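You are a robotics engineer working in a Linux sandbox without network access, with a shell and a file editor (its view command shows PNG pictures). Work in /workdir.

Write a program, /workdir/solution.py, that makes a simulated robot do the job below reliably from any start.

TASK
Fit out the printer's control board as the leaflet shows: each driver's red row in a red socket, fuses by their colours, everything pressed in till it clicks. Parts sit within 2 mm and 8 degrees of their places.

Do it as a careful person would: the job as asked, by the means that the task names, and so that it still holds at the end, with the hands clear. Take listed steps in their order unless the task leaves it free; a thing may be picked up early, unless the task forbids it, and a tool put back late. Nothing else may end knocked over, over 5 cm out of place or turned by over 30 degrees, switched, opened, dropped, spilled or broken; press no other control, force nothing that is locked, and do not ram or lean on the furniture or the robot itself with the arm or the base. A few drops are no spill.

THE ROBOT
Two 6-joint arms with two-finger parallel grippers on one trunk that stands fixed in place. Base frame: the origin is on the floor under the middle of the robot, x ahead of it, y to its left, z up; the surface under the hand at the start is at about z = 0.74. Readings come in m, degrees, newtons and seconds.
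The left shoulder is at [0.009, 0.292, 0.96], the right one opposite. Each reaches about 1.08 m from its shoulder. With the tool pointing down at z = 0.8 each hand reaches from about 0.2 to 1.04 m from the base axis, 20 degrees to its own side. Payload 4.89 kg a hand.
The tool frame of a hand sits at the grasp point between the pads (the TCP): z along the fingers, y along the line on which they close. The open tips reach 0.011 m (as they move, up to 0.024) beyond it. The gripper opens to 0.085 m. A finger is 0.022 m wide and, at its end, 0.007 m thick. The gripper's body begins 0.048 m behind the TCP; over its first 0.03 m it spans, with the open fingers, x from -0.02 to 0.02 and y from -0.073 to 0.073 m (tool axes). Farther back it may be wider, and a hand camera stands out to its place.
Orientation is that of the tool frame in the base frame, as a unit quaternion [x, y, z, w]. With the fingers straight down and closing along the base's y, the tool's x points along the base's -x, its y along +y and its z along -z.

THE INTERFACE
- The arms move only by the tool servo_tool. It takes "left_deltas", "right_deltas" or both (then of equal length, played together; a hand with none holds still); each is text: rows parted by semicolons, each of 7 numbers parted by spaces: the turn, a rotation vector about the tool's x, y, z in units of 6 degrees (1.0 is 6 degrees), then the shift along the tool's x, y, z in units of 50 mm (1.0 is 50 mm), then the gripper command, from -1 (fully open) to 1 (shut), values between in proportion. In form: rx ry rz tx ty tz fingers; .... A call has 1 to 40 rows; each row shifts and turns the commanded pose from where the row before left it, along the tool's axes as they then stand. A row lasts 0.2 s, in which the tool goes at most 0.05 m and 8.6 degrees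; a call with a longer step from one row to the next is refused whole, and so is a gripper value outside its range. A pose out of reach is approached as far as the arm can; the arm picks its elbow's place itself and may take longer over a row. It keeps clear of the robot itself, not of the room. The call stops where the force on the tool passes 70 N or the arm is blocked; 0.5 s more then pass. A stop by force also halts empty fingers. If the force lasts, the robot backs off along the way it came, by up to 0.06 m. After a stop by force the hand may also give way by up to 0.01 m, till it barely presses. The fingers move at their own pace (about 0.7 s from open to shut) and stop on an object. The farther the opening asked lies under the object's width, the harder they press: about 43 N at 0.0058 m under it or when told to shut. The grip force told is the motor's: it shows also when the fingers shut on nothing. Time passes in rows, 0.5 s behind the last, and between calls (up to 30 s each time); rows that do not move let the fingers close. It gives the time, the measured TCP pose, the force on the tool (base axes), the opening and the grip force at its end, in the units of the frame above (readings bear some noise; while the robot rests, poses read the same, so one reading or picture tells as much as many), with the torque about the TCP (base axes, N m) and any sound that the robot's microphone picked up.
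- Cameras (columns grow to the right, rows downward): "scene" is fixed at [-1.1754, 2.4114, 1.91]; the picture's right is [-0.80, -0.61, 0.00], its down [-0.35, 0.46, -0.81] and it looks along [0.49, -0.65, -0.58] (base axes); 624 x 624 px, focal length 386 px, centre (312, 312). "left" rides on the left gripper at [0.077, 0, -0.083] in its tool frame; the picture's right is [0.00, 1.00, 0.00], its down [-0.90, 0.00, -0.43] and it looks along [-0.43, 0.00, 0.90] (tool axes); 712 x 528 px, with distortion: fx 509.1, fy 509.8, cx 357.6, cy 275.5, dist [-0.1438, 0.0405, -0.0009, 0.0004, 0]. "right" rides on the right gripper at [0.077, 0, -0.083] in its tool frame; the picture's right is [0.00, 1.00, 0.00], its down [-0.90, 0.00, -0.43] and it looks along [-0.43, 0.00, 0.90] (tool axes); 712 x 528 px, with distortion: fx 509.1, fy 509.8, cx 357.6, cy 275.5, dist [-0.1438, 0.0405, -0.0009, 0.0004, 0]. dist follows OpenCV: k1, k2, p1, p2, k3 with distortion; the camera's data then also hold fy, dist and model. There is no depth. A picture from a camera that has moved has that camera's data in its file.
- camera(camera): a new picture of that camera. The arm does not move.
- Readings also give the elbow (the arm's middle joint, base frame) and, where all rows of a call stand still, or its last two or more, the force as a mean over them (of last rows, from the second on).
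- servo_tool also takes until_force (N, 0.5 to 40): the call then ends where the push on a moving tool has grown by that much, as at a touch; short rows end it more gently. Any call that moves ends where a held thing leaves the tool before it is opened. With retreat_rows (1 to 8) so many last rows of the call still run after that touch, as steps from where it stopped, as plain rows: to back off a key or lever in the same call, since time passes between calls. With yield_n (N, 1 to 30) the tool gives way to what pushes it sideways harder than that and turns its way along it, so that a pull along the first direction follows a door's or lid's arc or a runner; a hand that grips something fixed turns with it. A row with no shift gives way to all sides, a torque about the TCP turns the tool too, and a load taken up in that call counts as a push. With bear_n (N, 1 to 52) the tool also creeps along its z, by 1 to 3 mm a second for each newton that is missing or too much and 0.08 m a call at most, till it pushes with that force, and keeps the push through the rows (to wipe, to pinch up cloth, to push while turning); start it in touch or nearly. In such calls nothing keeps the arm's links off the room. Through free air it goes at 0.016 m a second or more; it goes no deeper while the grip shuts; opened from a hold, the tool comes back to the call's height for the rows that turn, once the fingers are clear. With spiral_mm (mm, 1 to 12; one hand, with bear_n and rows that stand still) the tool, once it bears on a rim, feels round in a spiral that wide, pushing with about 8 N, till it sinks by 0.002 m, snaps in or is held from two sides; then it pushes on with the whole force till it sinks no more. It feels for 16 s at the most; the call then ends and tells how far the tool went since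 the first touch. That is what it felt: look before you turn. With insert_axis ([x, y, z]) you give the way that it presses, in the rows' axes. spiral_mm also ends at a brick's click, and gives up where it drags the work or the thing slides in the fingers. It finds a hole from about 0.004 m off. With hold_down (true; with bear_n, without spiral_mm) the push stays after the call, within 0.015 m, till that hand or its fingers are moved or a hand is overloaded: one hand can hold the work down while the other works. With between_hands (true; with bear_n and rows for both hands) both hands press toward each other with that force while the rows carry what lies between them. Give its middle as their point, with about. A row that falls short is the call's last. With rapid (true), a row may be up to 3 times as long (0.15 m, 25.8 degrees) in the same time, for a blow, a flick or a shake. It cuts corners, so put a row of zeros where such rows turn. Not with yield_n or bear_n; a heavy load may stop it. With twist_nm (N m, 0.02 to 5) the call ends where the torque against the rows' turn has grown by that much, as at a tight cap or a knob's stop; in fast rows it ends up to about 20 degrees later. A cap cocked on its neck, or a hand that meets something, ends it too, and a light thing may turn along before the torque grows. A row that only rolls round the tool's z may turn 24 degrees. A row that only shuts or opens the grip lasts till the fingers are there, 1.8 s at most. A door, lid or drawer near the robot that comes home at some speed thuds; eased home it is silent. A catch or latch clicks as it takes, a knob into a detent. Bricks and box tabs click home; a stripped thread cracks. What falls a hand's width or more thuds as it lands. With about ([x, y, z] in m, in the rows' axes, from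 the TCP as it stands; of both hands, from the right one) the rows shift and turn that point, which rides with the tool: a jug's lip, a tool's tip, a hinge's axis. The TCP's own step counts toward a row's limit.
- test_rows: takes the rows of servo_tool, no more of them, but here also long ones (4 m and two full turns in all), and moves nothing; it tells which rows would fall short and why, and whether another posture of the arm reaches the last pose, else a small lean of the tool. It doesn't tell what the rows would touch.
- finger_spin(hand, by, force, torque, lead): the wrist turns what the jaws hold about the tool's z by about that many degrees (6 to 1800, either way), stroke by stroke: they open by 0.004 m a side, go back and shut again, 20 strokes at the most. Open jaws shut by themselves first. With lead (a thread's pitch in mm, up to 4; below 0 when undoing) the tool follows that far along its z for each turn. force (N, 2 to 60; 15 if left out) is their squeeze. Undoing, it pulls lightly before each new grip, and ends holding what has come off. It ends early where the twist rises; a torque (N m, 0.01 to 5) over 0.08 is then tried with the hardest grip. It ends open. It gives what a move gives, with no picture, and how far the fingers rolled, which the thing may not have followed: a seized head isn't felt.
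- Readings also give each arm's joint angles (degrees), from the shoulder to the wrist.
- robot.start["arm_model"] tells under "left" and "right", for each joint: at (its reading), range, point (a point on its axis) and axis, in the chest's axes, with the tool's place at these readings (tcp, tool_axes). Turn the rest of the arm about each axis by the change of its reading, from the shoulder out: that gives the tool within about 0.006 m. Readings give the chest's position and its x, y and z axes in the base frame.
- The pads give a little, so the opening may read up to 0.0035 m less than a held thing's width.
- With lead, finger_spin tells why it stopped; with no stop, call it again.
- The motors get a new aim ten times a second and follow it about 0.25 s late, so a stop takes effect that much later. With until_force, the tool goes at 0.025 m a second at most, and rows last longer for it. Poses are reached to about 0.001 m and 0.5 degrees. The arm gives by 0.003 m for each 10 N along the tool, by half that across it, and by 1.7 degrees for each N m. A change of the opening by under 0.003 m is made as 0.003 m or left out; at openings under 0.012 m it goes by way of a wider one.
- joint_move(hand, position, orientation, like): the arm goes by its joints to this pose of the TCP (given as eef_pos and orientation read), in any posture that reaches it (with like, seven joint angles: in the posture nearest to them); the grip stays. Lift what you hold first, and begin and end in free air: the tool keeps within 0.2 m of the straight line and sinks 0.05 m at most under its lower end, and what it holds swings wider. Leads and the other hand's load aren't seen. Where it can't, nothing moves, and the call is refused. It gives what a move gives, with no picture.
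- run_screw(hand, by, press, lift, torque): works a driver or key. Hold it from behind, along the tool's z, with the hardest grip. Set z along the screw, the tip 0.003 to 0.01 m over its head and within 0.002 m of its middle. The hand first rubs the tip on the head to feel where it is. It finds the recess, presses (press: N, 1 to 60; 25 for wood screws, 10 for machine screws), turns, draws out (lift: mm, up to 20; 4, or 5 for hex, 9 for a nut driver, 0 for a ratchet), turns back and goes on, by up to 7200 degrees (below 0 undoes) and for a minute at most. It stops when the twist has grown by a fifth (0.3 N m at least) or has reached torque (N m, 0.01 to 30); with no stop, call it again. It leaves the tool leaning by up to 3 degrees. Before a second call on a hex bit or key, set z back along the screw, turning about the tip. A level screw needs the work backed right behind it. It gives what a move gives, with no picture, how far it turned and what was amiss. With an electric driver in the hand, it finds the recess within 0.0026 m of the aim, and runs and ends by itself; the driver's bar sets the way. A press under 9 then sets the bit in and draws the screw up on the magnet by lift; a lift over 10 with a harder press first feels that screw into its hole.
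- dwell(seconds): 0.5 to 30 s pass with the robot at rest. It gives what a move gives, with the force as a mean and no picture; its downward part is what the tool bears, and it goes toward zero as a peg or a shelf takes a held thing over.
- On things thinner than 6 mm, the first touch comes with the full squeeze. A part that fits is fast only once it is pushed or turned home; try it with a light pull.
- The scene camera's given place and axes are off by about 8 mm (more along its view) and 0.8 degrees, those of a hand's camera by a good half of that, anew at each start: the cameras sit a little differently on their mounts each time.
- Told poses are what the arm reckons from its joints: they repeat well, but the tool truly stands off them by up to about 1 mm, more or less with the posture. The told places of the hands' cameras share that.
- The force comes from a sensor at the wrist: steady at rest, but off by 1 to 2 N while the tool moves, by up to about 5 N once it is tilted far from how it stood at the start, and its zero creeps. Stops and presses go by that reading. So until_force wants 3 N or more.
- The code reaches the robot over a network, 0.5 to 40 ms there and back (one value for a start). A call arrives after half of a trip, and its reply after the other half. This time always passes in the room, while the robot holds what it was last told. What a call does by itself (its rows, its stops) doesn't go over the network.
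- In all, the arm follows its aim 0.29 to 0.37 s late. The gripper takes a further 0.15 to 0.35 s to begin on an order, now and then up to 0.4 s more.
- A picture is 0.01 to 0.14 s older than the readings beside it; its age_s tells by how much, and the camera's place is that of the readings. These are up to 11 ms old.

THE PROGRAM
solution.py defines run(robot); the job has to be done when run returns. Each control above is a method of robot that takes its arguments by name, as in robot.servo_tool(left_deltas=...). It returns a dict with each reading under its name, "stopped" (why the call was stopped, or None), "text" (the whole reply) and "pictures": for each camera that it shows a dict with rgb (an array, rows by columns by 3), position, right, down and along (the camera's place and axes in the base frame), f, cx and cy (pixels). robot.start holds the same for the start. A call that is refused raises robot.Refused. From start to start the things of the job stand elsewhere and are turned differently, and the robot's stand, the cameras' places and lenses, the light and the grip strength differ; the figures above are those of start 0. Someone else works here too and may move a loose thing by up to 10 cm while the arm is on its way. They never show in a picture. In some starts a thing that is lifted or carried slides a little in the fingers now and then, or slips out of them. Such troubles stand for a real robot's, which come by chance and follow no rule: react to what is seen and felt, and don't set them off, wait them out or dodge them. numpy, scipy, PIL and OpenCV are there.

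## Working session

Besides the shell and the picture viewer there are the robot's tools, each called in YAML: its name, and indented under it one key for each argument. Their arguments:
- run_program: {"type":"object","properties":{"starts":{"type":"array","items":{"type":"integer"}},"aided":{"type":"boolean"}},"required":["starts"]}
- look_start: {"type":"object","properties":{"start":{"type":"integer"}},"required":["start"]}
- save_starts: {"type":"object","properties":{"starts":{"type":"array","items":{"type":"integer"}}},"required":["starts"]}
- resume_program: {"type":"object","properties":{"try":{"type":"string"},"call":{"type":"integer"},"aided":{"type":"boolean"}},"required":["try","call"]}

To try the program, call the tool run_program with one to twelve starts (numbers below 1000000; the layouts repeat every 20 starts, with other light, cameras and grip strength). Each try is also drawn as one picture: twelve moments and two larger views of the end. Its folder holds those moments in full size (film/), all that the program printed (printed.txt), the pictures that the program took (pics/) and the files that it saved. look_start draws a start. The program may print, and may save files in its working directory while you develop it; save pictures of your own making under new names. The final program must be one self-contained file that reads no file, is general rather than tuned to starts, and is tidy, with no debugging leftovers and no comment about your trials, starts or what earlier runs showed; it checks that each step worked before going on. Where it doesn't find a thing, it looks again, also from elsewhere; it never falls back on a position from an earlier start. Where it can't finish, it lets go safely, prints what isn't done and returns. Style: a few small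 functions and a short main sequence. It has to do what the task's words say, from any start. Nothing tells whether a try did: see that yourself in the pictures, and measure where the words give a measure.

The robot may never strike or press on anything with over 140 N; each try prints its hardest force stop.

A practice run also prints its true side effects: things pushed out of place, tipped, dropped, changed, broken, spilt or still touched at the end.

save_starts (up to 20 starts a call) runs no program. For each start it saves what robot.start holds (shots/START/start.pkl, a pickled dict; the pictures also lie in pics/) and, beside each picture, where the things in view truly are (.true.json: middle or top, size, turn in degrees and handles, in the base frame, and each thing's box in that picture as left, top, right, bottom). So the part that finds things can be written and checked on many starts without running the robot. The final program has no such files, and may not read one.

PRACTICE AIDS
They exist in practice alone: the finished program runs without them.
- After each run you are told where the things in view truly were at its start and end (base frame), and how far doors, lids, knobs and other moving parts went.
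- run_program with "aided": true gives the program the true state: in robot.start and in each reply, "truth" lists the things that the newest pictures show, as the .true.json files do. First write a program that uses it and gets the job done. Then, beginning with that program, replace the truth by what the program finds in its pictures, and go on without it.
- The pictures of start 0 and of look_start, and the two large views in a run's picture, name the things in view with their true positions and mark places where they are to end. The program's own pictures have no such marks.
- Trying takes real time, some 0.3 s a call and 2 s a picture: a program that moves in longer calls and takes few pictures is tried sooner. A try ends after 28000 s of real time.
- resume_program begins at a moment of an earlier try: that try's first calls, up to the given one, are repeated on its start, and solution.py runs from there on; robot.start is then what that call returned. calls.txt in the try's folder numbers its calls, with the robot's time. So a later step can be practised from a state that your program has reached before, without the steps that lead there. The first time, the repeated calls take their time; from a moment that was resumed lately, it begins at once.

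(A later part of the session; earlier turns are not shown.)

```bash
cd /workdir; cat src/00_head.py src/10_geom.py src/20_models.py src/30_vision.py
```

```text
"""Fit out the printer's control board: drivers, fuses, relay, terminal plugs, fan mount.

One arm does the work. Its camera is calibrated on the board, and every thing is found by fitting a
box model to pictures. Lying parts go by way of a free spot near the table's edge, where the hand
has room to tilt and take them by their top end. Poses are 4x4 matrices, in metres, in the base frame.
"""
from contextlib import suppress
from copy import copy
from dataclasses import dataclass, replace
from functools import cache, cached_property, lru_cache
from itertools import product

import cv2
import numpy as np
from scipy.ndimage import maximum_filter1d
from scipy.optimize import least_squares
from scipy.spatial.distance import cdist
from scipy.spatial.transform import Rotation

MM = 0.001
X, Y, Z = np.eye(3)
TABLE_Z = 0.74
SAFE_Z = TABLE_Z + 0.108


class Trouble(Exception):
    """A step that did not work out."""


# ---------------------------------------------------------------- geometry

def unit(v):
    return np.asarray(v, float) / np.linalg.norm(v, axis=-1, keepdims=True)


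def turn(axis, degrees):
    return Rotation.from_rotvec(unit(axis) * np.radians(degrees)).as_matrix()


def heading(degrees):
    return np.array([np.cos(np.radians(degrees)), np.sin(np.radians(degrees)), 0.0])


def bearing(v):
    return np.degrees(np.arctan2(v[1], v[0]))


def angle(a, b):
    return np.degrees(np.arccos(np.clip(unit(a) @ unit(b), -1, 1)))


def axes(z, x):
    """The rotation with this z axis whose x axis is nearest to x."""
    z = unit(z)
    x = unit(x - z * (x @ z))
    return np.c_[x, np.cross(z, x), z]


def pose(position=(0, 0, 0), rotation=np.eye(3)):
    T = np.eye(4)
    T[:3, :3], T[:3, 3] = rotation, position
    return T


def inverse(T):
    return pose(-T[:3, :3].T @ T[:3, 3], T[:3, :3].T)


def apply(T, points):
    return points @ T[:3, :3].T + T[:3, 3]


def shifted(T, shift):
    return pose(T[:3, 3] + shift, T[:3, :3])


def nudged(T, step, pivot):
    """T turned by the rotation vector step[:3] about the pivot and shifted by step[3:]."""
    R = Rotation.from_rotvec(step[:3]).as_matrix()
    return pose(pivot + step[3:] - R @ pivot, R) @ T


def step_to(A, B, pivot):
    """The step that nudges B to A."""
    change = A @ inverse(B)
    return np.r_[Rotation.from_matrix(change[:3, :3]).as_rotvec(), apply(change, pivot) - pivot]


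def distance(A, B):
    return np.linalg.norm(A[:3, 3] - B[:3, 3])


def swivel(A, B):
    """The angle between the orientations of two poses."""
    return np.degrees(np.arccos(np.clip((np.sum(A[:3, :3] * B[:3, :3]) - 1) / 2, -1, 1)))


def span(middle, size):
    return middle - size / 2, middle + size / 2


class Shape:
    """Boxes (material, x range, y range, z range in mm) in a thing's own frame."""

    def __init__(self, boxes):
        self.boxes = list(boxes)
        self.material = np.array([list(MATERIALS).index(box[0]) for box in self.boxes])
        ranges = np.sort([box[1:] for box in self.boxes], axis=2) * MM
        self.low, self.high = ranges[..., 0], ranges[..., 1]
        self.corners = np.array([corner for box in ranges for corner in product(*box)])
        self.middle = (self.low.min(0) + self.high.max(0)) / 2
        self.size = self.high.max(0) - self.low.min(0)
        self.radius = np.linalg.norm(self.corners - self.middle, axis=1).max()
        self.area = self.size.prod() / self.size.min() / MM ** 2

    @cached_property
    def outline(self):
        """Points along all box edges, and their directions."""
        points, directions = [], []
        for (low, high), axis in product(zip(self.low, self.high), range(3)):
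            count = int((high[axis] - low[axis]) / max(self.radius / 50, 0.7 * MM))
            steps = list(zip(low, high))
            steps[axis] = np.linspace(low[axis], high[axis], count + 2)[1:-1]
            points += product(*steps)
            directions += [np.eye(3)[axis]] * 4 * count
        return np.array(points), np.array(directions)

    @cached_property
    def cloud(self):
        """Points throughout the boxes, at most 15 mm apart."""
        return np.array([point for ends in zip(self.low, self.high)
                         for point in product(*(np.linspace(a, b, 2 + int((b - a) / 0.015)) for a, b in zip(*ends)))])


@dataclass(eq=False)
class Thing:
    """A shape at a pose."""
    shape: Shape
    pose: np.ndarray

    def at(self, T):
        return Thing(self.shape, T)

    def on(self, lines):
        """The thing with its middle where the lines (point, direction) cross. On a single line it keeps its height."""
        across = [(np.eye(3) - np.outer(way, way), point - self.middle) for point, way in lines]
        shift = np.linalg.solve(sum(A for A, _ in across) + 1e-4 * np.outer(Z, Z), sum(A @ gap for A, gap in across))
        return self.at(shifted(self.pose, shift))

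    @property
    def middle(self):
        return apply(self.pose, self.shape.middle)

    @property
    def corners(self):
        return apply(self.pose, self.shape.corners)

    def cast(self, origin, rays):
        """Distance, material (0 for a miss) and face axis of each ray's first hit."""
        shape, towards = self.shape, self.middle - origin
        hits = np.zeros((3, len(rays)))
        hits[0] = np.inf
        close = towards @ towards - (rays @ towards) ** 2 < shape.radius ** 2
        start = apply(inverse(self.pose), origin)
        slope = (1 / (rays[close] @ self.pose[:3, :3] + 1e-12)).T.astype(np.float32)[:, None]
        a, b = ((side - start).T.astype(np.float32)[..., None] * slope for side in (shape.low, shape.high))
        entries = np.minimum(a, b)
        near, far = entries.max(0), np.maximum(a, b).min(0)
        near[(near > far) | (far < 0)] = np.inf
        box, ray = near.argmin(0), np.arange(near.shape[1])
        hits[:, close] = near[box, ray], shape.material[box] * np.isfinite(near[box, ray]), entries[:, box, ray].argmax(0)
        return hits

    @cached_property
    def points(self):
        return np.r_[self.corners, apply(self.pose, self.shape.outline[0])]

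    def clearance(self, points, most):
        """The distance to the nearest of the points, or most if that is less."""
        shape, local = self.shape, apply(inverse(self.pose), points)
        local = local[(np.abs(local - shape.middle) < shape.size / 2 + most).all(1), None]
        return np.linalg.norm(np.maximum(np.maximum(shape.low - local, local - shape.high), 0), axis=2).min(initial=most)

    def room(self, others, most):
        """The distance to the nearest of the other things, or most if that is less."""
        near = [other for other in others if self.clearance(other.middle[None], other.shape.radius + most) < other.shape.radius + most]
        return min((a.clearance(b.points, most) for other in near for a, b in ((self, other), (other, self))), default=most)


# ---------------------------------------------------------------- the things

# Each material's colour relative to the table top, and how readily its pixels show each tint.
TINTS = ("pale", "dark", "red", "orange", "yellow", "green", "blue")
MATERIALS = {
    "table": ((1.0, 1.0, 1.0), {"pale": 1}),
    "steel": ((1.0, 1.0, 1.0), {"pale": 1}),
    "white": ((1.2, 1.2, 1.2), {"pale": 1}),
    "grey": ((0.6, 0.6, 0.6), {"pale": 1, "dark": 0.3}),
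    "black": ((0.25, 0.25, 0.25), {"dark": 1}),
    "red": ((1.0, 0.2, 0.2), {"red": 1}),
    "orange": ((1.2, 0.65, 0.15), {"orange": 1}),
    "yellow": ((1.2, 1.05, 0.2), {"yellow": 1}),
    "gold": ((1.0, 0.8, 0.35), {"yellow": 0.5, "orange": 0.5, "pale": 0.5, "dark": 0.1}),
    "pins": ((1.0, 0.9, 0.65), {"yellow": 0.5, "orange": 0.5, "pale": 0.8, "dark": 0.1, "red": 0.1}),
    "green": ((0.3, 0.8, 0.35), {"green": 1}),
    "pcb": ((0.2, 0.35, 0.25), {"green": 0.6, "dark": 0.2, "pale": 0.7}),
    "blue": ((0.2, 0.4, 0.9), {"blue": 1, "dark": 0.1}),
}
COLOURS = np.array([colour for colour, _ in MATERIALS.values()])
LOG_ODDS = np.log([[shown.get(tint, 0.04) for tint in TINTS] for _, shown in MATERIALS.values()])


class Part(Shape):
    """A part, upright as it sits on the board.

    It is first spotted as a patch of its colour. rests are the turns (axis, degrees) in which it can lie. handles are the ways to hold it: the axis
    along which the jaws close, the height and the width there, and how low the fingertips may go if
    it is to be put in that way, all in mm. A keyed part fits only one way round.
    """

    def __init__(self, name, colour, keyed, boxes, rests, handles):
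        super().__init__(boxes)
        self.name, self.keyed, self.handles = name, keyed, handles
        self.tint = next(iter(MATERIALS[colour][1]))
        self.patch = max(np.sort(np.ptp(box[1:], axis=1))[1:].prod() for box in boxes if box[0] == colour)
        turns = [turn(*rest) for rest in rests]
        self.rests = [pose([*-(R @ self.middle)[:2], -(self.corners @ R[2]).min()], R) for R in turns]


DRIVER = Part(
    "driver", "blue", True,
    [("white", span(0, 15.2), span(0, 20.3), (2.45, 4.05)), ("blue", span(0, 10), span(0, 14), (4.05, 17))]
    + [box for colour, x in (("red", -6.35), ("black", 6.35))
       for box in ((colour, span(x, 2.5), span(0, 20.3), (0, 2.45)), (colour, span(x, 2.5), span(0, 20.3), (4.05, 5)),
                   ("pins", span(x, 0.7), span(0, 18.8), (-6, 0)))],
    [(Y, 102), (Y, -102), (Y, 0), (X, 104), (X, -104), (X, 180)],
    [(Y, 10, 14, 5.7), (X, 10, 10, 5.7), (Y, 2.4, 20.3, None), (X, 2.4, 15.2, None), (Z, 5.5, 23, None)])
FUSES = [Part(
    f"{colour} fuse", colour, False,
    [(colour, span(0, 4.8), span(0, 18.6), (0, 10.5)), (colour, span(0, 5.5), span(0, 19), (10.5, 12.6))]
    + [("steel", span(0, 0.7), span(y, 5.2), (-6.5, 0)) for y in (-4.65, 4.65)],
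    [(Y, 88), (X, 90), (X, 180)],
    [(Y, 7, 19, 1.5), (X, 7, 5.5, 1.5), (Y, 7, 19, None), (Z, 3, 19.1, None)])
    for colour in ("red", "blue", "yellow")]
RELAY = Part(
    "relay", "black", False,
    [("black", span(0, 22), span(0, 15.5), (0, 24))]
    + [("gold", span(x, 0.8), span(0, 9.8), (-7.9, 0)) for x in (-4.55, 4.55)],
    [(X, 90), (Y, 90), (X, 180)],
    [(X, 14, 22, 2), (Y, 14, 15.6, 2), (X, 12, 22, None), (Y, 12, 15.6, None), (Z, 8, 32, None)])
PLUG = Part(
    "plug", "green", True,
    [("green", span(0, 20.4), span(0, 11.2), (8, 22)), ("green", span(0, 19), (-2, 4.5), (0, 8))]
    + [box for x in (-7.62, -2.54, 2.54, 7.62) for box in (("steel", span(x, 3.3), span(0.45, 3.3), (21.7, 22.1)),
                                                           ("black", span(x, 3.2), (-5.65, -4.6), (11, 15.5)))],
    [(X, 90), (X, -90), (X, 0), (Y, 90), (Y, -90), (X, 180)],
    [(Y, 18.5, 11.2, 14.6), (X, 14, 20.4, None), (Y, 14, 11.2, None), (Z, 11, 22, None)])
FAN_MOUNT = Part(
    "fan mount", "black", False,
    [("orange", span(0, 147.2), span(0, 43.8), (0, 4.8)), ("black", span(0, 39.5), span(0, 39.5), (4.8, 14.6))]
    + [box for x in (-80, 80) for box in (("orange", span(x, 16.8), span(0, 4), (0, 7.7)),
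                                          ("orange", span(x, 4), span(0, 16.8), (0, 7.7)))],
    [(X, 0)],
    [(Y, 9, 40, 5.8), (X, 9, 40, 5.8)])
PARTS = [FAN_MOUNT, PLUG, DRIVER, *FUSES, RELAY]

# The board's frame is in the middle of its top face: x along the row of drivers, y towards that row.
BOARD_HEIGHT = 53.7 * MM
DRIVER_X, FUSE_X, PLUG_X = (-56, -28, 0, 28, 56), (-74, -48, -22), (42, 72)
BOARD = Shape(
    [("steel", span(0, 200), span(0, 110), (-53.7, -5)),
     ("pcb", span(0, 180), span(0, 96), (-1.6, 0)),
     ("white", span(12, 18.2), span(-27, 18.2), (0, 8))]
    + [box for x in DRIVER_X for box in (("red", span(x - 6.35, 4.8), span(20, 23.2), (0, 8.5)),
                                         ("black", (x - 3.95, x + 8.75), span(20, 23.2), (0, 8.5)))]
    + [box for fuse, x in zip(FUSES, FUSE_X) for box in (("black", span(x, 6.4), span(-25, 22), (0, 9)),
                                                         (fuse.tint, span(x, 16), span(-42.25, 7.6), (-1, 0.02)))]
    + [box for x in PLUG_X for box in (("green", span(x, 23.8), span(-30.5, 11.8), (0, 9)),
                                       ("green", span(x, 23.8), (-26, -24.6), (9, 15)))]
    + [box for x in (-80, 80) for box in (("steel", span(x, 8), span(20, 8), (0, 33)),
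                                          ("steel", span(x, 4.5), span(20, 4.5), (33, 39)))])
RACK_Y = (-58, 0, 58)
RACK = Shape([("steel", span(0, 43.6), span(0, 167.6), (-1, 0))] + [("grey", span(0, 9.5), span(y, 26), (0, 11)) for y in RACK_Y])


@dataclass(frozen=True)
class Seat:
    """Where a part belongs on the board, how deep it goes in, and the shift that sets it on the rim instead, in mm."""
    part: Part
    place: tuple
    depth: float
    rim: tuple


# In the leaflet's order.
SEATS = ([Seat(DRIVER, (x, 20, 8.5), 6, (0, 5, 0)) for x in DRIVER_X]
         + [Seat(fuse, (x, -25, 9), 6.5, (0, 4.6, 0)) for fuse, x in zip(FUSES, FUSE_X)]
         + [Seat(RELAY, (12, -27, 8), 7.9, (3.3, 0, 0))]
         + [Seat(PLUG, (x, -32.15, 1), 8, (0, -4.2, 0)) for x in PLUG_X]
         + [Seat(FAN_MOUNT, (0, 20, 33), 6, (5.5, 0, 0))])


def fingertip(gap):
    """How far the fingertips reach beyond the TCP: they swing on links as the jaws close."""
    return np.sqrt(0.05715 ** 2 - (gap / 2 - 0.0051) ** 2) - 0.0328


@cache
def hand_shape(half):
    """The gripper and its camera in the tool's frame, with the jaws half mm from the middle."""
    tip = fingertip(2 * half * MM) / MM
    fingers = [("black", span(0, width), (side * half, side * (half + thickness)), (tip - back, tip - front))
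               for side in (-1, 1)
               for width, thickness, front, back in ((22, 7.5, 0, 20), (22, 13, 20, 38), (27, 27, 36, 50), (39, 36, 50, 75))]
    return Shape(fingers + [("black", span(0, 44), span(0, 2 * max(54, half + 36)), (-90, -48)),
                            ("black", span(0, 82), span(0, 84), (-200, -88)),
                            ("black", (-58, -27), span(0, 50), (-115, -71)),
                            ("black", (61, 101), span(0, 50), (-114, -73)),
                            ("black", (37, 101), span(0, 50), (-130, -110))])


def hand_at(tool, gap):
    return Thing(hand_shape(round(gap / MM * 2) / 4), tool)


# ---------------------------------------------------------------- pictures

class View:
    """A hand camera's picture, placed by the arm's own reading. The correction of the mount is shared with the arm."""

    def __init__(self, picture, tool, lens, mount, gap):
        self.tool, self.told, self.mount = tool, tool @ lens, mount
        self.fingers = Thing(Shape(hand_at(self.tool, gap).shape.boxes[:8]), self.tool)
        self.matrix = np.array([[picture["f"], 0, picture["cx"]], [0, picture["fy"], picture["cy"]], [0, 0, 1]])
        self.dist = np.array(picture["dist"], float)
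        rgb = cv2.GaussianBlur(picture["rgb"].astype(np.float32), (0, 0), 0.7)
        self.rgb = rgb / table_colour(rgb)
        self.tint = tints(self.rgb)
        self.bare = (self.tint == 0) & (self.rgb.min(2) > 0.84 * self.rgb.max(2))
        self.changed = None

    @property
    def camera(self):
        return self.told @ mount_correction(*self.mount)

    def project(self, points):
        local = apply(inverse(self.camera), points)
        a, b = np.moveaxis(np.clip(local[..., :2] / np.maximum(local[..., 2:], 1e-3), -1.5, 1.5), -1, 0)
        k1, k2, p1, p2, k3 = self.dist
        r = a * a + b * b
        scale = 1 + r * (k1 + r * (k2 + r * k3))
        bent = np.stack([a * scale + 2 * p1 * a * b + p2 * (r + 2 * a * a),
                         b * scale + 2 * p2 * a * b + p1 * (r + 2 * b * b)], -1)
        return bent * self.matrix.diagonal()[:2] + self.matrix[:2, 2]

    def rays(self, pixels):
        flat = cv2.undistortPoints(np.reshape(pixels, (-1, 1, 2)).astype(float), self.matrix, self.dist)[:, 0]
        return unit(np.c_[flat, np.ones(len(flat))] @ self.camera[:3, :3].T)

    def on_level(self, pixels, z):
        origin, rays = self.camera[:3, 3], self.rays(pixels).reshape(*np.shape(pixels)[:-1], 3)
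        return origin + rays * (z - origin[2]) / np.minimum(rays[..., 2:], -0.05)

    def range(self, points):
        return np.linalg.norm(points - self.camera[:3, 3], axis=-1)

    def across(self, point, size):
        """How many pixels a length covers at that point."""
        return size * self.matrix[0, 0] / self.range(point)

    def inside(self, pixels, margin=0):
        return ((pixels >= margin) & (pixels <= np.array(self.tint.shape[::-1]) - 1 - margin)).all(-1)

    def cast(self, scene, rays):
        """Distance, material and face axis where the rays first meet the fingers or a thing of the scene."""
        hits = np.array([thing.cast(self.camera[:3, 3], rays) for thing in (self.fingers, *scene)])
        depth, material, face = hits[hits[:, 0].argmin(0), :, np.arange(len(rays))].T
        return depth, material.astype(int), face

    def sees(self, points, scene, margin=0):
        depth = self.cast(scene, unit(points - self.camera[:3, 3]))[0]
        return self.inside(self.project(points), margin) & (depth > self.range(points) - 0.2 * MM)


@lru_cache(16)
def mount_correction(*step):
    return nudged(np.eye(4), np.array(step), np.zeros(3))


def table_colour(rgb):
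    """The commonest colour among the picture's brighter, greyish pixels."""
    pixels = rgb[::4, ::4].reshape(-1, 3) + 1
    pixels = pixels[pixels.min(1) > 0.7 * pixels.max(1)]
    pixels = pixels[pixels.mean(1) > 0.55 * np.percentile(pixels.mean(1), 85)]
    return np.median(pixels, 0)


def tints(rgb):
    """Each pixel's index into TINTS."""
    hue, saturation, value = cv2.split(cv2.cvtColor(rgb, cv2.COLOR_RGB2HSV))
    coloured = (saturation > 0.22) & (saturation * value > 0.09)
    by_hue = np.array([2, 3, 4, 5, 6, 2])[np.digitize(hue, [15, 38, 75, 180, 290])]
    return np.where(coloured, by_hue, value < 0.42).astype(np.uint8)


def sample(image, pixels, method=cv2.INTER_LINEAR):
    pixels = pixels.astype(np.float32)
    return cv2.remap(image, pixels[..., 0], pixels[..., 1], method, borderMode=cv2.BORDER_REPLICATE)


def find_edges(view, thing, reach, scene):
    """For the thing's visible edge points: the points, picture normals, best pixels nearby, contrasts."""
    own, directions = thing.shape.outline
    keep = view.sees(apply(thing.pose, own), [thing, *scene], reach + 2)
    if not keep.any():
        return np.zeros((0, 3)), np.zeros((0, 2)), np.zeros((0, 2)), np.zeros(0)
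    own, points = own[keep], apply(thing.pose, own[keep])
    pixels = view.project(points)
    along = view.project(points + 0.1 * MM * directions[keep] @ thing.pose[:3, :3].T) - pixels
    normals = unit(along[:, ::-1] * (1, -1) + 1e-9)
    (_, behind, face), (_, ahead, other_face) = (view.cast([thing, *scene], view.rays(pixels + side * normals))
                                                 for side in (-1, 1))
    keep = (behind != ahead) | ((face != other_face) & (behind > 0))
    for side in (-4, 4):
        keep &= view.cast(scene, view.rays(pixels + side * normals))[0] > view.range(points) + 2 * MM
    change = COLOURS[ahead] - COLOURS[behind]
    plain = np.linalg.norm(change, axis=1) < 0.2
    change = unit(np.where(plain[:, None], 1.0, change - 0.5 * change.mean(1, keepdims=True)))

    offsets = np.arange(-reach - 1, reach + 1.1, 0.5)
    profiles = sample(view.rgb, pixels[:, None] + offsets[:, None] * normals[:, None])
    slopes = np.einsum("nsc,nc->ns", profiles[:, 4:] - profiles[:, :-4], change)
    offset, contrast = peaks(np.where(plain[:, None], 0.6 * np.abs(slopes), slopes), offsets[2:-2])
    return own[keep], normals[keep], (pixels + offset[:, None] * normals)[keep], contrast[keep]


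def peaks(curves, offsets):
    """Place and height of each curve's best peak, preferring those near offset 0."""
    rows, last = np.arange(len(curves)), len(offsets) - 2
    best = np.clip((curves * np.exp(-0.5 * (offsets / offsets[-1]) ** 2)).argmax(1), 1, last)
    best = np.clip(best + curves[rows[:, None], best[:, None] + (-1, 0, 1)].argmax(1) - 1, 1, last)
    before, peak, after = (curves[rows, best + k] for k in (-1, 0, 1))
    between = np.clip(0.5 * (after - before) / np.maximum(2 * peak - before - after, 1e-6), -1, 1)
    return offsets[best] + between * (offsets[1] - offsets[0]), np.maximum(peak, 0) * (peak >= np.maximum(before, after))


def solve(views, edges, thing, start, freedom, tolerance, frame=np.eye(3), calibrate=None):
    """The thing, moved to lay its edge points on their pixels to within about tolerance pixels.

    freedom is how far it is likely to be turned about the frame's x, y, z (degrees) and shifted along
    them (mm) from the start. With calibrate, a function that gives further misses, the camera's mount
    is corrected too.
    """
    mount = views[0].mount
    scales = np.r_[np.radians(freedom[:3]), np.multiply(freedom[3:], MM), np.repeat([np.radians(1), 5 * MM], 3)]
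    weights = np.clip(np.concatenate([found[3] for found in edges]) / 0.25, 0, 0.5)

    def place(values):
        step = values * scales[:len(values)]
        if calibrate:
            mount[:] = step[6:]
        return nudged(start.pose, np.r_[frame @ step[:3], frame @ step[3:6]], start.middle)

    def misses(values):
        T = place(values)
        errors = np.concatenate([((view.project(apply(T, points)) - pixels) * normals).sum(1)
                                 for view, (points, normals, pixels, _) in zip(views, edges)]) / tolerance
        return np.r_[weights * np.sign(errors) * np.sqrt(np.log1p(errors ** 2)), values, calibrate() if calibrate else []]

    so_far = step_to(thing.pose, start.pose, start.middle).reshape(2, 3) @ frame
    so_far = (np.r_[so_far.ravel(), mount] / scales)[:12 if calibrate else 6]
    found = least_squares(lambda change: misses(so_far + change), 0 * so_far, method="lm", ftol=1e-4, max_nfev=200)
    return thing.at(place(so_far + found.x))


def fit(views, start, freedom, scene=(), reaches=(8, 5, 3, 2), frame=np.eye(3)):
    """The thing, moved till its edges lie on the pictures' edges, searching ever fewer pixels away."""
    thing = start
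    for reach in reaches:
        edges = [find_edges(view, thing, reach, scene) for view in views]
        thing = solve(views, edges, thing, start, freedom, reach / 4, frame)
    return thing


def edge_support(views, thing, scene=()):
    """From 0 to 1: how clearly the pictures show the thing's edges where they ought to be."""
    support = [np.zeros(10)]
    for view in views:
        points, _, pixels, contrast = find_edges(view, thing, 2, scene)
        misses = np.linalg.norm(view.project(apply(thing.pose, points)) - pixels, axis=1)
        support.append(np.clip(contrast / 0.1, 0, 1) * np.exp(-0.5 * misses ** 2))
    return np.concatenate(support).mean()


def changes(view, board, earlier, earlier_board):
    """Where a view of the board differs from an earlier one from the same side by more than a shadow would."""
    pixels = np.stack(np.meshgrid(*map(np.arange, view.tint.shape[::-1])), -1)
    points = apply(earlier_board.pose @ inverse(board.pose), view.on_level(pixels, board.pose[2, 3] + 6 * MM))
    now, then = (np.log(cv2.blur(rgb, (3, 3)) + 0.06) for rgb in (view.rgb, sample(earlier.rgb, earlier.project(points))))
    differences = []
    for shift in product((-1, 0, 1), repeat=2):
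        ratio = now - np.roll(then, shift, (0, 1))
        differences.append(np.linalg.norm(ratio - np.clip(ratio.mean(2, keepdims=True), -0.3, 0.1), axis=2))
    return np.float32(np.clip(np.min(differences, axis=0) / 0.15 - 0.5, 0, 1))


def pixel_grid(view, point, radius, cell, scene):
    """Rays through a square grid around the point, and there each material's log odds against the background."""
    steps = np.arange(-radius, radius + 1) * cell
    pixels = np.stack(np.meshgrid(steps, steps), -1) + view.project(point)
    rays = view.rays(pixels)
    depth, background, _ = (values.reshape(pixels.shape[:2]) for values in view.cast(scene, rays))
    shown = np.array([sample(view.tint, pixels + cell * np.array(spot), cv2.INTER_NEAREST)
                      for spot in product((-0.25, 0.25), repeat=2)])
    usual = LOG_ODDS[background, shown] if view.changed is None else 1 - 4 * sample(view.changed, pixels)
    evidence = (LOG_ODDS[:, shown] - usual).mean(1)
    return rays.reshape(*depth.shape, 3), np.float32(evidence * (view.inside(pixels) & (depth > view.range(point))))


def colour_support(views, thing, scene=()):
    """How well the thing explains the colours: log odds summed over its area in square mm, mean of the views."""
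    total = 0.0
    for view in views:
        cell = thing.shape.radius / 24
        rays, evidence = pixel_grid(view, thing.middle, 24, view.across(thing.middle, cell), scene)
        material = thing.cast(view.camera[:3, 3], rays.reshape(-1, 3))[1].astype(int)
        hit = np.flatnonzero(material)
        total += evidence.reshape(len(evidence), -1)[material[hit], hit].sum() * (cell / MM) ** 2
    return total / len(views)


def search(views, shape, rests, spot, step, scene=()):
    """The shape in each rest and turn about the vertical where it best fits the colours near the spot, best first.

    The spot is near the shape's middle. With one view the shape stays at the height of the rest.
    """
    size, guesses = max(16, int(shape.radius / (4 * MM))), []
    slack = size * 2 // 3
    grids = [(view.camera[:3, 3], *pixel_grid(view, spot, size + slack, view.across(spot, shape.radius) / size, scene))
             for view in views]
    for rest, yaw in product(rests, range(0, 360, step)):
        thing, total, lines = Thing(shape, pose(rotation=turn(Z, yaw)) @ rest), 0, []
        for eye, rays, evidence in grids:
            window = rays[slack:-slack, slack:-slack]
            material = thing.on([(eye, window[size, size])]).cast(eye, window.reshape(-1, 3))[1].reshape(window.shape[:2])
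            scores = sum(cv2.matchTemplate(evidence[m], np.float32(material == m), cv2.TM_CCORR) for m in set(shape.material))
            _, score, _, (column, row) = cv2.minMaxLoc(scores)
            total += score
            lines.append((eye, rays[row + size, column + size]))
        guesses.append((total, thing.on(lines)))
    return [thing for _, thing in sorted(guesses, key=lambda guess: -guess[0])]


def spots(view, part, level):
    """The middles, on that level, of the patches of about the part's size that have changed, or else have its tint."""
    mask = view.tint == TINTS.index(part.tint) if view.changed is None else view.changed > 0.5
    mask = cv2.morphologyEx(np.uint8(mask), cv2.MORPH_CLOSE, np.ones((3, 3)))
    _, _, stats, centres = cv2.connectedComponentsWithStats(cv2.morphologyEx(mask, cv2.MORPH_OPEN, np.ones((3, 3))))
    return [spot for area, spot in zip(stats[1:, 4], view.on_level(centres, level)[1:])
            if 0.22 * part.patch < area / view.across(spot, MM) ** 2 < 2.5 * part.area]


def distinct(guesses, count):
    """The first few guesses that are turned differently."""
    kept = []
    for guess in guesses:
        if len(kept) < count and all(swivel(guess.pose, other.pose) > 30 for other in kept):
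            kept.append(guess)
    return kept


def find_board(view, shape):
    """The board as one picture shows it, or None."""
    green = cv2.blur(np.float32(view.tint == TINTS.index("green")), (121, 121))
    spot = view.on_level(cv2.minMaxLoc(green)[3], TABLE_Z + BOARD_HEIGHT / 2)
    guesses = search([view], shape, [pose((TABLE_Z + BOARD_HEIGHT) * Z)], spot, 4)
    boards = [fit([view], guess, (0.3, 0.3, 5, 8, 8, 8), reaches=(16, 12, 8, 5, 3, 2)) for guess in distinct(guesses, 2)]
    board = max(boards, key=lambda board: edge_support([view], board))
    note("board", board.middle * 1e3, bearing(board.pose[:3, 0]), np.array([(edge_support([view], b), colour_support([view], b)) for b in boards]).ravel())  # DBG
    return board if edge_support([view], board) > 0.45 and colour_support([view], board) > 3000 else None


def levelled(board):
    """The board standing squarely on the table."""
    return board.at(pose([*board.pose[:2, 3], TABLE_Z + BOARD_HEIGHT], axes(Z, board.pose[:3, 0])))


def between_fingers(view):
    """The point midway between the fingertips as the picture shows it, in the camera's frame."""
    tips, bare = Thing(Shape(view.fingers.shape.boxes[::4]), view.tool), copy(view)
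    bare.fingers = tips.at(shifted(view.tool, Z))
    seen = fit([bare], tips, (0.1, 0.1, 0.5, 1.5, 2, 1.5), reaches=(14, 10, 6, 3, 2), frame=view.tool[:3, :3])
    note("fingers", (seen.middle - tips.middle) @ view.tool[:3, :3] * 1e3, edge_support([bare], seen))  # DBG
    return apply(inverse(view.camera), seen.middle)


def agree(sightings):
    """The one board that all (view, board) sightings show, once the camera's mount is corrected.

    The last round also makes the fingers appear in the middle of the hand.
    """
    views = [view for view, _ in sightings]
    start = board = levelled(sightings[-1][1])
    edges, freedom = [find_edges(view, seen, 2, ()) for view, seen in sightings], (0.05, 0.05, 3, 5, 5, 0.01)
    for tolerance in (20, 4, 1):
        board = solve(views, edges, board, start, freedom, tolerance, calibrate=list)
    middle = np.median([between_fingers(view) for view in views], axis=0)
    board = solve(views, edges, board, start, freedom, 0.5,
                  calibrate=lambda: [apply(inverse(views[0].tool) @ views[0].camera, middle)[1] / (0.01 * MM)])
    note("calibrated", board.middle * 1e3, bearing(board.pose[:3, 0]), np.degrees(views[0].mount[:3]), views[0].mount[3:] * 1e3, np.array([edge_support([v], board) for v in views]))  # DBG
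    return board
```

```bash
cd /workdir; cat src/35_table.py src/40_arm.py src/50_bench.py
```

```text
# ---------------------------------------------------------------- the table

class Table:
    """The table top. Its frame lies on the front edge, with x pointing away from the robot.

    The leaflet leans back from about BACK behind the edge, and clutter is taken to be TALL.
    """
    BACK, TALL, CELL = 0.41, 0.065, 2 * MM

    def __init__(self, views, board):
        centre, steps = np.r_[board.middle[:2], TABLE_Z], np.arange(-0.5, 0.5, 4 * MM)
        cells = plane(steps, steps)
        pale = np.sign(mosaic(views, centre + cells, [board], lambda view: view.bare - 0.5))
        edges = []
        for yaw in bearing(centre) + np.arange(-50, 50, 0.5):
            profile = np.histogram(cells @ heading(yaw), steps[steps < 0], weights=pale)[0]
            rise = np.correlate(profile, np.repeat([-1, 1], 4))
            edges.append((rise.max(), yaw, steps[rise.argmax() + 4]))
        _, self.yaw, offset = max(edges)
        self.pose = pose(centre + offset * heading(self.yaw), turn(Z, self.yaw))
        front = apply(inverse(self.pose), centre + cells[pale > 0])
        front = front[np.abs(front[:, 0] - 0.03) < 0.02]
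        if len(front) < 100:
            raise Trouble("the table's edge is not to be seen")
        self.ends = np.percentile(front[:, 1], [0.5, 99.5])
        self.back = max(self.BACK, apply(inverse(self.pose), board.corners)[:, 0].max())
        self.cells = apply(self.pose, plane(np.arange(0, self.back, self.CELL), np.arange(-0.5, 0.5, self.CELL)))
        self.free = np.ones(self.cells.shape[:2])

    def holds(self, point):
        depth, side, _ = apply(inverse(self.pose), point)
        return 0 < depth < self.back and abs(side) < 0.5

    def map_clutter(self, views, scene):
        """Note the large coloured patches that no known thing accounts for."""
        coloured = np.uint8(mosaic(views, self.cells, scene, lambda view: view.tint > 1) > 0.6)
        clutter = cv2.morphologyEx(coloured, cv2.MORPH_OPEN, np.ones((7, 7)))
        self.free = np.minimum(cv2.distanceTransform(1 - clutter, cv2.DIST_L2, 3) * self.CELL, 1)

    def overhang(self, points):
        """How far each point is out over the floor. Beyond its ends the table may have neighbours."""
        depth, side, _ = apply(inverse(self.pose), points).T
        return np.minimum(-depth, np.minimum(side - self.ends[0], self.ends[1] - side) - 0.015)

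    def clearance(self, points):
        """How far the points keep from the table, its neighbours and the leaflet."""
        depth, _, height = apply(inverse(self.pose), points).T
        return np.minimum(np.maximum(height, self.overhang(points) - 5 * MM), self.back + 0.45 * height - depth).min()

    def cell(self, points):
        """The rows and columns of the cells under the points."""
        depth, side, _ = apply(inverse(self.pose), points).T
        return tuple(np.clip(np.c_[depth, side + 0.5] // self.CELL, 0, np.array(self.free.shape) - 1).astype(int).T)

    def cluttered(self, points):
        return (self.free[self.cell(points[points[:, 2] < TABLE_Z + self.TALL])] < 0.012).any()

    @lru_cache(1)
    def relief(self, *scene):
        """For each cell, the top of the highest thing within 12 mm of it."""
        tops = np.float32(TABLE_Z + self.TALL * (self.free < 0.02))
        for box in np.concatenate([thing.corners for thing in scene]).reshape(-1, 8, 3):
            outline = cv2.convexHull(np.int32(np.column_stack(self.cell(box)[::-1])))
            tops = np.maximum(tops, cv2.fillConvexPoly(np.zeros_like(tops), outline, box[:, 2].max()))
        return cv2.dilate(tops, cv2.getStructuringElement(cv2.MORPH_ELLIPSE, (13, 13)))


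def plane(xs, ys):
    return np.stack(np.broadcast_arrays(xs[:, None], ys, 0.0), -1)


def mosaic(views, cells, scene, image):
    """The mean of image(view) at each cell over the views that see it, and 0 where none does."""
    seen = np.array([view.sees(cells.reshape(-1, 3), scene).reshape(cells.shape[:2]) for view in views])
    values = [sample(np.float32(image(view)), view.project(cells)) for view in views]
    return (seen * values).sum(0) / np.maximum(seen.sum(0), 1)


def find_rack(views, table, scene):
    """The fuse rack, known by its three dark holders in a row, or None."""
    def darkness(view):
        grey = view.rgb.mean(2)
        return np.minimum(1 - grey / cv2.morphologyEx(grey, cv2.MORPH_CLOSE, np.ones((25, 25))), 0.5)

    dark = np.float32(mosaic(views, table.cells + 0.01 * Z, scene, darkness) * (table.free > 0.04))
    steps, guesses = np.arange(-45, 46) * table.CELL, []
    for yaw in range(0, 180, 3):
        across, along, _ = np.moveaxis(plane(steps, steps) @ turn(Z, yaw) / MM, -1, 0)
        stripes = [(np.abs(across) < 5) * np.select([np.abs(along - y) < 13, np.abs(along - y) < 26], [1.0, -1.0])
                   for y in RACK_Y]
        scores = sum(np.sqrt(np.maximum(cv2.filter2D(dark, -1, stripe, borderType=cv2.BORDER_CONSTANT), 0))
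                     for stripe in stripes)
        _, score, _, (column, row) = cv2.minMaxLoc(scores)
        guesses.append((score, Thing(RACK, pose(table.cells[row, column], turn(Z, table.yaw + yaw)))))
    racks = [fit(views, guess, (0.01, 0.01, 2, 2, 2, 0.01), scene, (4, 3, 2))
             for guess in distinct([guess for _, guess in sorted(guesses, key=lambda guess: -guess[0])], 5)]
    rack = max(racks, key=lambda rack: edge_support(views, rack, scene))
    note("rack", show(rack), np.array([edge_support(views, r, scene) for r in racks]), np.sort([g[0] for g in guesses])[::-4][:5])  # DBG
    return rack if edge_support(views, rack, scene) > 0.25 else None


def likeness(views, thing, scene):
    """How well the thing explains the pictures: 1 or more for the right part at the right pose."""
    return edge_support(views, thing, scene) + 0.15 * min(colour_support(views, thing, scene) / thing.shape.area, 4.5)


def settle(views, guesses, freedom, scene, reaches=(8, 5, 3, 2)):
    """(likeness, thing) for the guess that fits the views best, or (0, None) if none fits."""
    things = [fit(views, guess, freedom, scene, reaches) for guess in guesses]
    found = [(likeness(views, thing, scene), thing) for thing in things if edge_support(views, thing, scene) > 0.42]
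    return max(found, key=lambda pair: pair[0], default=(0, None))


def resting(view, part, spot, scene):
    """Likely poses for a part that rests on the table near the spot."""
    rests = [shifted(rest, TABLE_Z * Z) for rest in part.rests]
    guesses = distinct(search([view], part, rests, spot, 4 if part is FAN_MOUNT else 15, scene), 8)
    return [guess for guess in guesses if colour_support([view], guess, scene) > 0.3 * part.area]


def askew(views, part, spot, scene):
    """(likeness, thing) for a part that lies near the spot at any height and in any attitude."""
    large = part is FAN_MOUNT
    ups = [up for up in product(range(-2, 3), repeat=3) if max(np.abs(up)) == 2 and (up[2] == 2 or not large)]
    rests = [pose(spot - R @ part.middle, R) for R in (axes(up, np.array([0.3, 0.5, 0.8])).T for up in ups)]
    guesses = distinct(search(views, part, rests, spot, 4 if large else 15, scene), 12)
    return settle(views, guesses, (10, 10, 10, 3, 3, 3), scene, (16, 12) * large + (8, 5, 3, 2))


def apart(point, things):
    return all(np.hypot(*(point - thing.middle)[:2]) > 0.013 for thing in things)


def find_parts(views, table, scene, wanted):
    """The wanted parts that the pictures show best, and others that they only hint at, likeliest first."""
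    found, things, hints = [], [], []
    for part, view in product(PARTS, views):
        for spot in spots(view, part, TABLE_Z + 7 * MM) if part in wanted else ():
            if table.holds(spot) and view.sees(spot[None], scene, 12)[0] and apart(spot, [t for score, t in found if score > 1]):
                guesses = resting(view, part, spot, scene)
                found.append(settle([view], guesses, (1, 1, 10, 2, 2, 0.5), scene, (5, 3, 2)))
                found += [(likeness([view], guess, scene) - 2, guess) for guess in guesses[:1]]
    for score, thing in sorted(found, key=lambda pair: -pair[0]):
        if thing and apart(thing.middle, things + hints):
            lacking = sum(other.shape is thing.shape for other in things) < wanted.count(thing.shape)
            (things if lacking and score > 0 else hints).append(thing)
            note("part" if thing in things else "hint", score, show(thing))  # DBG
    return things, hints


# ---------------------------------------------------------------- the arm

class Arm:
    """One arm with its gripper and camera. held is the part in the fingers, in the tool's frame."""
    GIVE = 0.5 * MM
    BALL = unit([way for way in product((-1, 0, 1), repeat=3) if any(way)])

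    def __init__(self, robot, side):
        self.robot, self.side = robot, side
        self.mount, self.clicked, self.held = np.zeros(6), False, None
        self.read(robot.start)
        self.aim, self.opening = self.tool, self.gap
        picture = robot.start["pictures"][side]
        self.lens = inverse(self.tool) @ pose(picture["position"], axes(picture["along"], np.array(picture["right"])))
        model = robot.start["arm_model"][side]
        points, sideways = np.array(model["point"]), np.array(model["axis"][1])
        self.base = points[0] + robot.start["chest position"]
        self.upper, self.fore = (np.linalg.norm(np.cross(points[k] - points[j], sideways)) for j, k in ((1, 3), (3, 4)))
        self.offset = (points[5] - points[0]) @ sideways
        self.hand = (model["tcp"] - points[5]) @ model["tool_axes"][2]
        self.wrist = (points[6] - points[5]) @ model["axis"][5] * -np.sign(self.offset)
        self.limits = np.array(model["range"])[[0, 1, 3, 4, 5, 6]]

    def read(self, reply):
        self.reply = reply
        self.clicked |= any(sound in str(reply.get("heard")) for sound in ("snap", "click"))
        self.tool = pose(reply[f"{self.side}_eef_pos"], Rotation.from_quat(reply[f"{self.side}_orientation"]).as_matrix())
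        self.gap, self.force = reply[f"{self.side}_finger_gap"], np.array(reply[f"{self.side}_force"])

    def posture(self, T):
        """Joint angles for a tool pose (elbow up), the places of the wrist's housings, and the reach to spare."""
        along = T[:3, 2]
        centre = T[:3, 3] - self.hand * along - self.base
        swing = bearing(centre) - np.degrees(np.arcsin(np.clip(self.offset / np.hypot(*centre[:2]), -1, 1)))
        ahead, sideways = heading(swing), heading(swing + 90)
        link = unit(np.cross(along, sideways))
        wrist = centre - self.wrist * link - self.offset * sideways
        length = np.linalg.norm(wrist)
        cosine = (length ** 2 - self.upper ** 2 - self.fore ** 2) / (2 * self.upper * self.fore)
        elbow = np.arccos(np.clip(cosine, -1, 1))
        shoulder = (np.arctan2(wrist @ ahead, wrist[2])
                    - np.arctan2(self.fore * np.sin(elbow), self.upper + self.fore * np.cos(elbow)))
        joints = np.degrees([np.radians(swing), shoulder, elbow, shoulder + elbow + np.arctan2(link[2], link @ ahead),
                             np.arccos(along @ sideways), np.arctan2(-link @ T[:3, 1], -link @ T[:3, 0])])
        forearm = np.sin(shoulder + elbow) * ahead + np.cos(shoulder + elbow) * Z
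        housings = [wrist + 0.04 * forearm, wrist - 0.08 * self.offset * sideways, wrist + self.offset * sideways, centre]
        return joints, self.base + housings, self.upper + self.fore - length

    def bulk(self, T):
        """Points on balls that enclose the forearm's end and the wrist."""
        return (self.posture(T)[1][:, None] + 0.05 * self.BALL).reshape(-1, 3)

    def reaches(self, T, spare=4 * MM):
        joints, _, left = self.posture(T)
        within = (joints > self.limits[:, 0] + (5, 5, -2, 5, 5, 3)) & (joints < self.limits[:, 1] - (5, 5, 15, 5, 5, 3))
        return left > spare and within.all() and 22 < joints[4] < 158

    def between(self, A, B, step):
        """Poses after A up to B on a straight line, rolling the way that the last joint can."""
        rolls = [self.posture(T)[0][5] for T in (A, B)]
        count = int(max(distance(A, B) / step, swivel(A, B) / 7.5, abs(rolls[1] - rolls[0]) / 19)) + 1
        while True:
            poses = []
            for t in np.arange(1, count + 1) / count:
                along = unit((1 - t) * A[:3, 2] + t * B[:3, 2])
                T = pose((1 - t) * A[:3, 3] + t * B[:3, 3], axes(along, np.cross(along, [0.3, 0.5, 0.8])))
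                roll = self.posture(T)[0][5] - (1 - t) * rolls[0] - t * rolls[1]
                poses.append(T @ pose(rotation=turn(Z, roll)))
            if max(map(swivel, [A] + poses, poses)) < 8.3:
                return poses
            count = int(count * 1.15) + 1

    def play(self, poses, **options):
        """Lead the tool through closely spaced poses. Tells whether it got to the end."""
        while poses:
            rows, aim, poses = [], self.aim, self.between(self.aim, poses[0], 0.045) + poses[1:]
            for T in poses[:40]:
                T = shifted(T, (T - aim)[:3, 3].round(4) - (T - aim)[:3, 3])
                step, aim = inverse(aim) @ T, T
                rows.append([*Rotation.from_matrix(step[:3, :3]).as_rotvec(degrees=True) / 6, *step[:3, 3] / 0.05,
                             np.clip(1 - self.opening / 0.0425, -1, 1)])
            text = "; ".join(" ".join(f"{value:.5f}" for value in row) for row in rows)
            try:
                self.read(self.robot.servo_tool(**{f"{self.side}_deltas": text}, **options))
            except self.robot.Refused as refusal:
                raise Trouble(f"a move was refused: {refusal}")
            if "leant" in self.reply["text"]: print("LEANT", [l for l in self.reply["text"].splitlines() if "leant" in l])  # DBG
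            self.aim = self.abreast(aim) if self.reply["stopped"] else aim
            if distance(self.aim, self.tool) > 2 * MM or swivel(self.aim, self.tool) > 1:
                self.aim = self.tool
            self.check_grip()
            if self.reply["stopped"]:
                return False
            poses = poses[40:]
        return True

    def abreast(self, T):
        """The pose, at the tool's height."""
        return shifted(T, (self.tool - T)[2, 3] * Z)

    def check_grip(self):
        if self.held and (self.gap < 2 * MM or "left the tool" in str(self.reply["stopped"])):
            self.held = None
            raise Trouble("it is not in the fingers")

    def move(self, target, step=0.03, **options):
        return self.play(self.between(self.aim, target, step), **options)

    def bear(self, force, aside=np.zeros(3)):
        """Push straight down with that force, and shift sideways. The aim is left as far below the tool as the arm gives."""
        aim = shifted(self.aim, aside * (1, 1, 0))
        self.play([aim] * 4, bear_n=force, insert_axis=[-float(value) for value in aim[2, :3]])
        self.aim = shifted(self.abreast(aim), -self.GIVE * force * Z)

    def jaws(self, opening):
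        self.opening = opening
        self.play([self.aim])
        self.wait()

    def wait(self, seconds=0.5):
        self.read(self.robot.dwell(seconds=seconds))
        self.check_grip()

    def look(self):
        self.wait()
        return View(self.robot.camera(camera=self.side)["pictures"][self.side], self.tool, self.lens, self.mount, self.gap)


# ---------------------------------------------------------------- the bench

DOWN = axes(-Z, -X)


def righted(T, most=30):
    """The pose with the tool tilted by no more than that many degrees."""
    excess = angle(T[:3, 2], -Z) - most
    return pose(T[:3, 3], turn(np.cross(Z, T[:3, 2]), excess) @ T[:3, :3]) if excess > 0 else T


class Bench:
    """The working arm, the seats that are still empty, and what is known of the table and the things on it."""

    def __init__(self, arm, board, seats):
        self.arm, self.board, self.seats = arm, board, seats
        self.table = self.rack = self.way_back = self.watched = None
        self.loose, self.hints, self.failures = [], [], []

    def scene(self, without=None):
        return [thing for thing in (self.board, self.rack, *self.loose) if thing and thing is not without]

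    def lift(self, points, floor):
        """How far the points must rise to be above the floor. Out beyond the table's edge they may be lower."""
        overhang = np.maximum(self.table.overhang(points) - 0.01, 0) if self.table else 0
        return (floor - 4 * overhang - points[:, 2]).max()

    def raised(self, T):
        """The pose at travelling height. An empty hand passes over everything; a part is carried just clear of what is below."""
        arm = self.arm
        if not arm.held:
            return shifted(T, max(self.lift(np.r_[hand_at(T, 0.03).corners, arm.bulk(T)], SAFE_Z), 0) * Z)
        points = np.r_[apply(T, hand_at(T, arm.gap).shape.cloud), apply(T @ arm.held.pose, arm.held.shape.cloud), arm.bulk(T)]
        return shifted(T, self.lift(points, self.table.relief(*self.scene())[self.table.cell(points)] + 0.01) * Z)

    def route(self, *stops):
        """Poses by way of the stops, each high enough for its neighbours too."""
        stops, step = [self.raised(T) for T in stops], 0.015 if self.arm.held else 0.028
        path = stops[:1] + [self.raised(T) for A, B in zip(stops, stops[1:]) for T in self.arm.between(A, B, step)]
        heights = maximum_filter1d([T[2, 3] for T in path], 3)
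        return [shifted(T, (z - T[2, 3]) * Z) for T, z in zip(path, heights)] + stops[-1:]

    def routes(self, start, end):
        """Ways between two poses, best first. A tilted hand is righted on the spot, and parts go round the board."""
        arm, A, B = self.arm, righted(start), righted(end)
        found, way = [self.route(start, A, B, end)], arm.between(A, B, 0.01)
        for corner in apply(self.board.pose, np.array(list(product((-0.15, 0.15), (-0.105, 0.105), (0,))))) if arm.held else ():
            if -self.table.overhang(corner[None])[0] > 0.05:
                before, after = (np.linalg.norm(corner - T[:3, 3]) for T in (A, B))
                found.append(self.route(start, A, pose(corner, way[int(len(way) * before / (before + after))][:3, :3]), B, end))
        yield from sorted(found, key=lambda path: sum((T[2, 3] - TABLE_Z) ** 2 for T in path))
        yield self.route(start, end)
        ahead = bearing((start + end)[:3, 3] / 2 - arm.base)
        yield self.route(start, pose([*(arm.base + 0.7 * heading(ahead))[:2], SAFE_Z + 0.04], turn(Z, ahead) @ DOWN), end)

    def travel(self, T):
        """Go up, and across to above the pose."""
        arm = self.arm
        for path in self.routes(arm.aim, T):
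            if all(arm.reaches(P, 0) for P in path):
                break
        path = [P for A, B in zip([arm.aim] + path, path) for P in arm.between(A, B, 0.02 if arm.held else 0.03)]
        if not arm.play(path):
            raise Trouble(f"the way was blocked: {arm.reply['stopped']}")

    def look_from(self, target, options):
        """A view from the cheapest of the (cost, pose) options that the hand can take, if possible a clear one."""
        arm, around = self.arm, target + 0.012 * np.array([X, -X, Y, -Y])

        def hidden(T):
            eye = apply(T, arm.lens[:3, 3])
            return target[2] < TABLE_Z + 0.03 and self.board.cast(eye, unit(around - eye))[1].any()

        for _, T in sorted(options, key=lambda option: option[0] + 100 * hidden(option[1])):
            if arm.reaches(T, 0.01) and (not self.table or self.table.clearance(np.r_[hand_at(T, 0.085).corners, arm.bulk(T)]) > 0.01):
                arm.opening = 0.085
                self.travel(T)
                return arm.look()
        raise Trouble("there is no view of the place")

    def look_at(self, target, away, earlier=(), lengthwise=np.zeros(3)):
        """A view of the target from about that far away: from above, or else unlike the earlier views."""
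        arm, options = self.arm, []
        for yaw, pitch in product(range(0, 360, 15), range(-20, 51, 10)):
            R = turn(Z, yaw) @ turn(Y, pitch) @ DOWN
            line = R @ arm.lens[:3, :3] @ unit([0, -0.1, 1])
            T = pose(target - away * line - R @ arm.lens[:3, 3], R)
            T = shifted(T, line * distance(T, self.raised(T)) / line[2])
            news = [2 * min(angle(line, target - view.camera[:3, 3]), 35) + 0.4 * min(swivel(T, view.tool), 90)
                    for view in earlier]
            crosswise = 30 * abs(heading(yaw) @ lengthwise)
            options.append((angle(line, -Z) + 0.15 * swivel(T, arm.aim) + crosswise - min(news, default=0), T))
        return self.look_from(target, options)

    def look_beside(self, target, sides):
        """A view from beside the last one. The hand does not turn between them, so the arm errs alike."""
        camera = self.arm.aim @ self.arm.lens
        steps = np.linalg.norm(target - camera[:3, 3]) * np.array([*sides, 0.3 * Y, -0.3 * Y]) @ camera[:3, :3].T
        return self.look_from(target, [(rank, shifted(self.arm.aim, step)) for rank, step in enumerate(steps)])

    def look_twice(self, target, away):
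        return [self.look_at(target, away), self.look_beside(target, (0.45 * X, -0.45 * X))]


def choose_arm(robot, seats):
    """Look for the board with both hands. The nearer arm is to work, and the other makes room."""
    arms = [Arm(robot, side) for side in ("left", "right")]
    ahead = (arms[0].tool + arms[1].tool)[:3, 3] / 2 + 0.28 * X
    for aside, arm in product((0, -0.3, 0.3), arms):
        place = arm.aim[:3, 3]
        arm.move(pose(place, turn(Z, bearing(ahead + aside * Y - place)) @ turn(Y, -20) @ DOWN))
        if board := find_board(arm.look(), BOARD):
            worker, idle = sorted(arms, key=lambda arm: np.linalg.norm(arm.base - board.middle))
            outward = 25 * np.sign(idle.base[1])
            idle.move(pose(idle.base + 0.45 * heading(outward) + 0.16 * Z, turn(Z, outward) @ DOWN))
            return Bench(worker, board, seats)
    raise Trouble("the board is not to be seen")


def calibrate(bench):
    """Correct the camera's mount so that four views from different sides agree about the board."""
    tried, sightings = [], []
    while len(sightings) < 4:
        if len(tried) == 12:
            raise Trouble("the board does not show clearly")
        tried.append(bench.look_at(bench.board.pose[:3, 3], 0.25, tried))
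        if board := find_board(tried[-1], bench.board.shape):
            sightings = [(view, seen) for view, seen in sightings if distance(seen.pose, board.pose) < 0.025]
            sightings.append((tried[-1], board))
            bench.board = board
    bench.board = agree(sightings)


def survey(bench, aside=0.0):
    """Map the table, and find the rack and the loose parts."""
    places = [(0.1, 0.27), (0.1, 0), (0.1, -0.27), (0.31, -0.27), (0.31, 0), (0.31, 0.27)]
    views = [bench.look_at(apply(bench.table.pose, np.array([depth, side + aside, 0])), 0.33) for depth, side in places]
    bench.table, bench.rack = Table(views, bench.board), None
    bench.loose, bench.hints = find_parts(views, bench.table, [bench.board], [seat.part for seat in bench.seats])
    bench.table.map_clutter(views, bench.scene())
    bench.rack = find_rack(views, bench.table, bench.scene())
    keep("scene", *bench.scene(), table=vars(bench.table))  # DBG


def find_table(bench):
    """Look along the robot's side of the board for the table's front edge."""
    centre = np.r_[bench.board.middle[:2], TABLE_Z]
    ahead, left = heading(bearing(centre)), heading(bearing(centre) + 90)
    views = [bench.look_at(centre - 0.2 * ahead + side * left, 0.36) for side in (0.15, -0.15)]
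    bench.table = Table(views, bench.board)


def locate_board(bench):
    """Find the board anew: it may have been moved."""
    for away, aside in ((0.3, 0), (0.42, 0), (0.42, 0.15), (0.42, -0.15)):
        view = bench.look_at(bench.board.middle + aside * bench.table.pose[:3, 1], away)
        if board := find_board(view, bench.board.shape):
            bench.board = board
            return refit_board(bench, bench.look_twice(board.pose[:3, 3], 0.25))
    raise Trouble("the board is not to be seen")


def refit_board(bench, views):
    board = fit(views, levelled(bench.board), (0.05, 0.05, 2, 3, 3, 0.3))
    note("refit", (board.middle - bench.board.middle) * 1e3, edge_support(views, board))  # DBG
    if edge_support(views, board) < 0.35:
        raise Trouble("the board is not where it was")
    bench.board = board


def view_board(bench):
    """Three views of the whole board, to which it is fitted."""
    centre = bench.board.pose[:3, 3]
    views = [bench.look_at(centre, 0.23, lengthwise=bench.board.pose[:3, 0]), bench.look_beside(centre, [0.33 * X])]
    views.append(bench.look_beside(centre, [-0.62 * X, -0.33 * X]))
    refit_board(bench, views)
    return views


def watch_board(bench, views):
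    """Keep these views of the board as it is now, to tell later what has fallen on it."""
    bench.watched = bench.board, views
    keep("watch", bench.board, ns=[v.n for v in views])  # DBG


def find_strays(bench, part):
    """Add the parts of that kind that have come to lie on the board since it was last watched."""
    earlier_board, earlier = bench.watched
    views = [bench.look_from(bench.board.pose[:3, 3], [(0, view.tool)]) for view in earlier]
    refit_board(bench, views)
    board = bench.board
    for view, then in zip(views, earlier):
        view.changed = changes(view, board, then, earlier_board)
    keep("strays", board, ns=[v.n for v in views], earlier=[v.n for v in earlier])  # DBG
    for spot in spots(views[0], part, board.pose[2, 3] + 0.012):
        if board.clearance(spot[None] - 0.02 * Z, 1) < part.radius / 2:
            score, thing = askew(views, part, spot, [board])
            note("stray", spot * 1e3, score, thing and show(thing))  # DBG
            if thing and apart(thing.middle, bench.loose):
                bench.loose.insert(0, thing)
```

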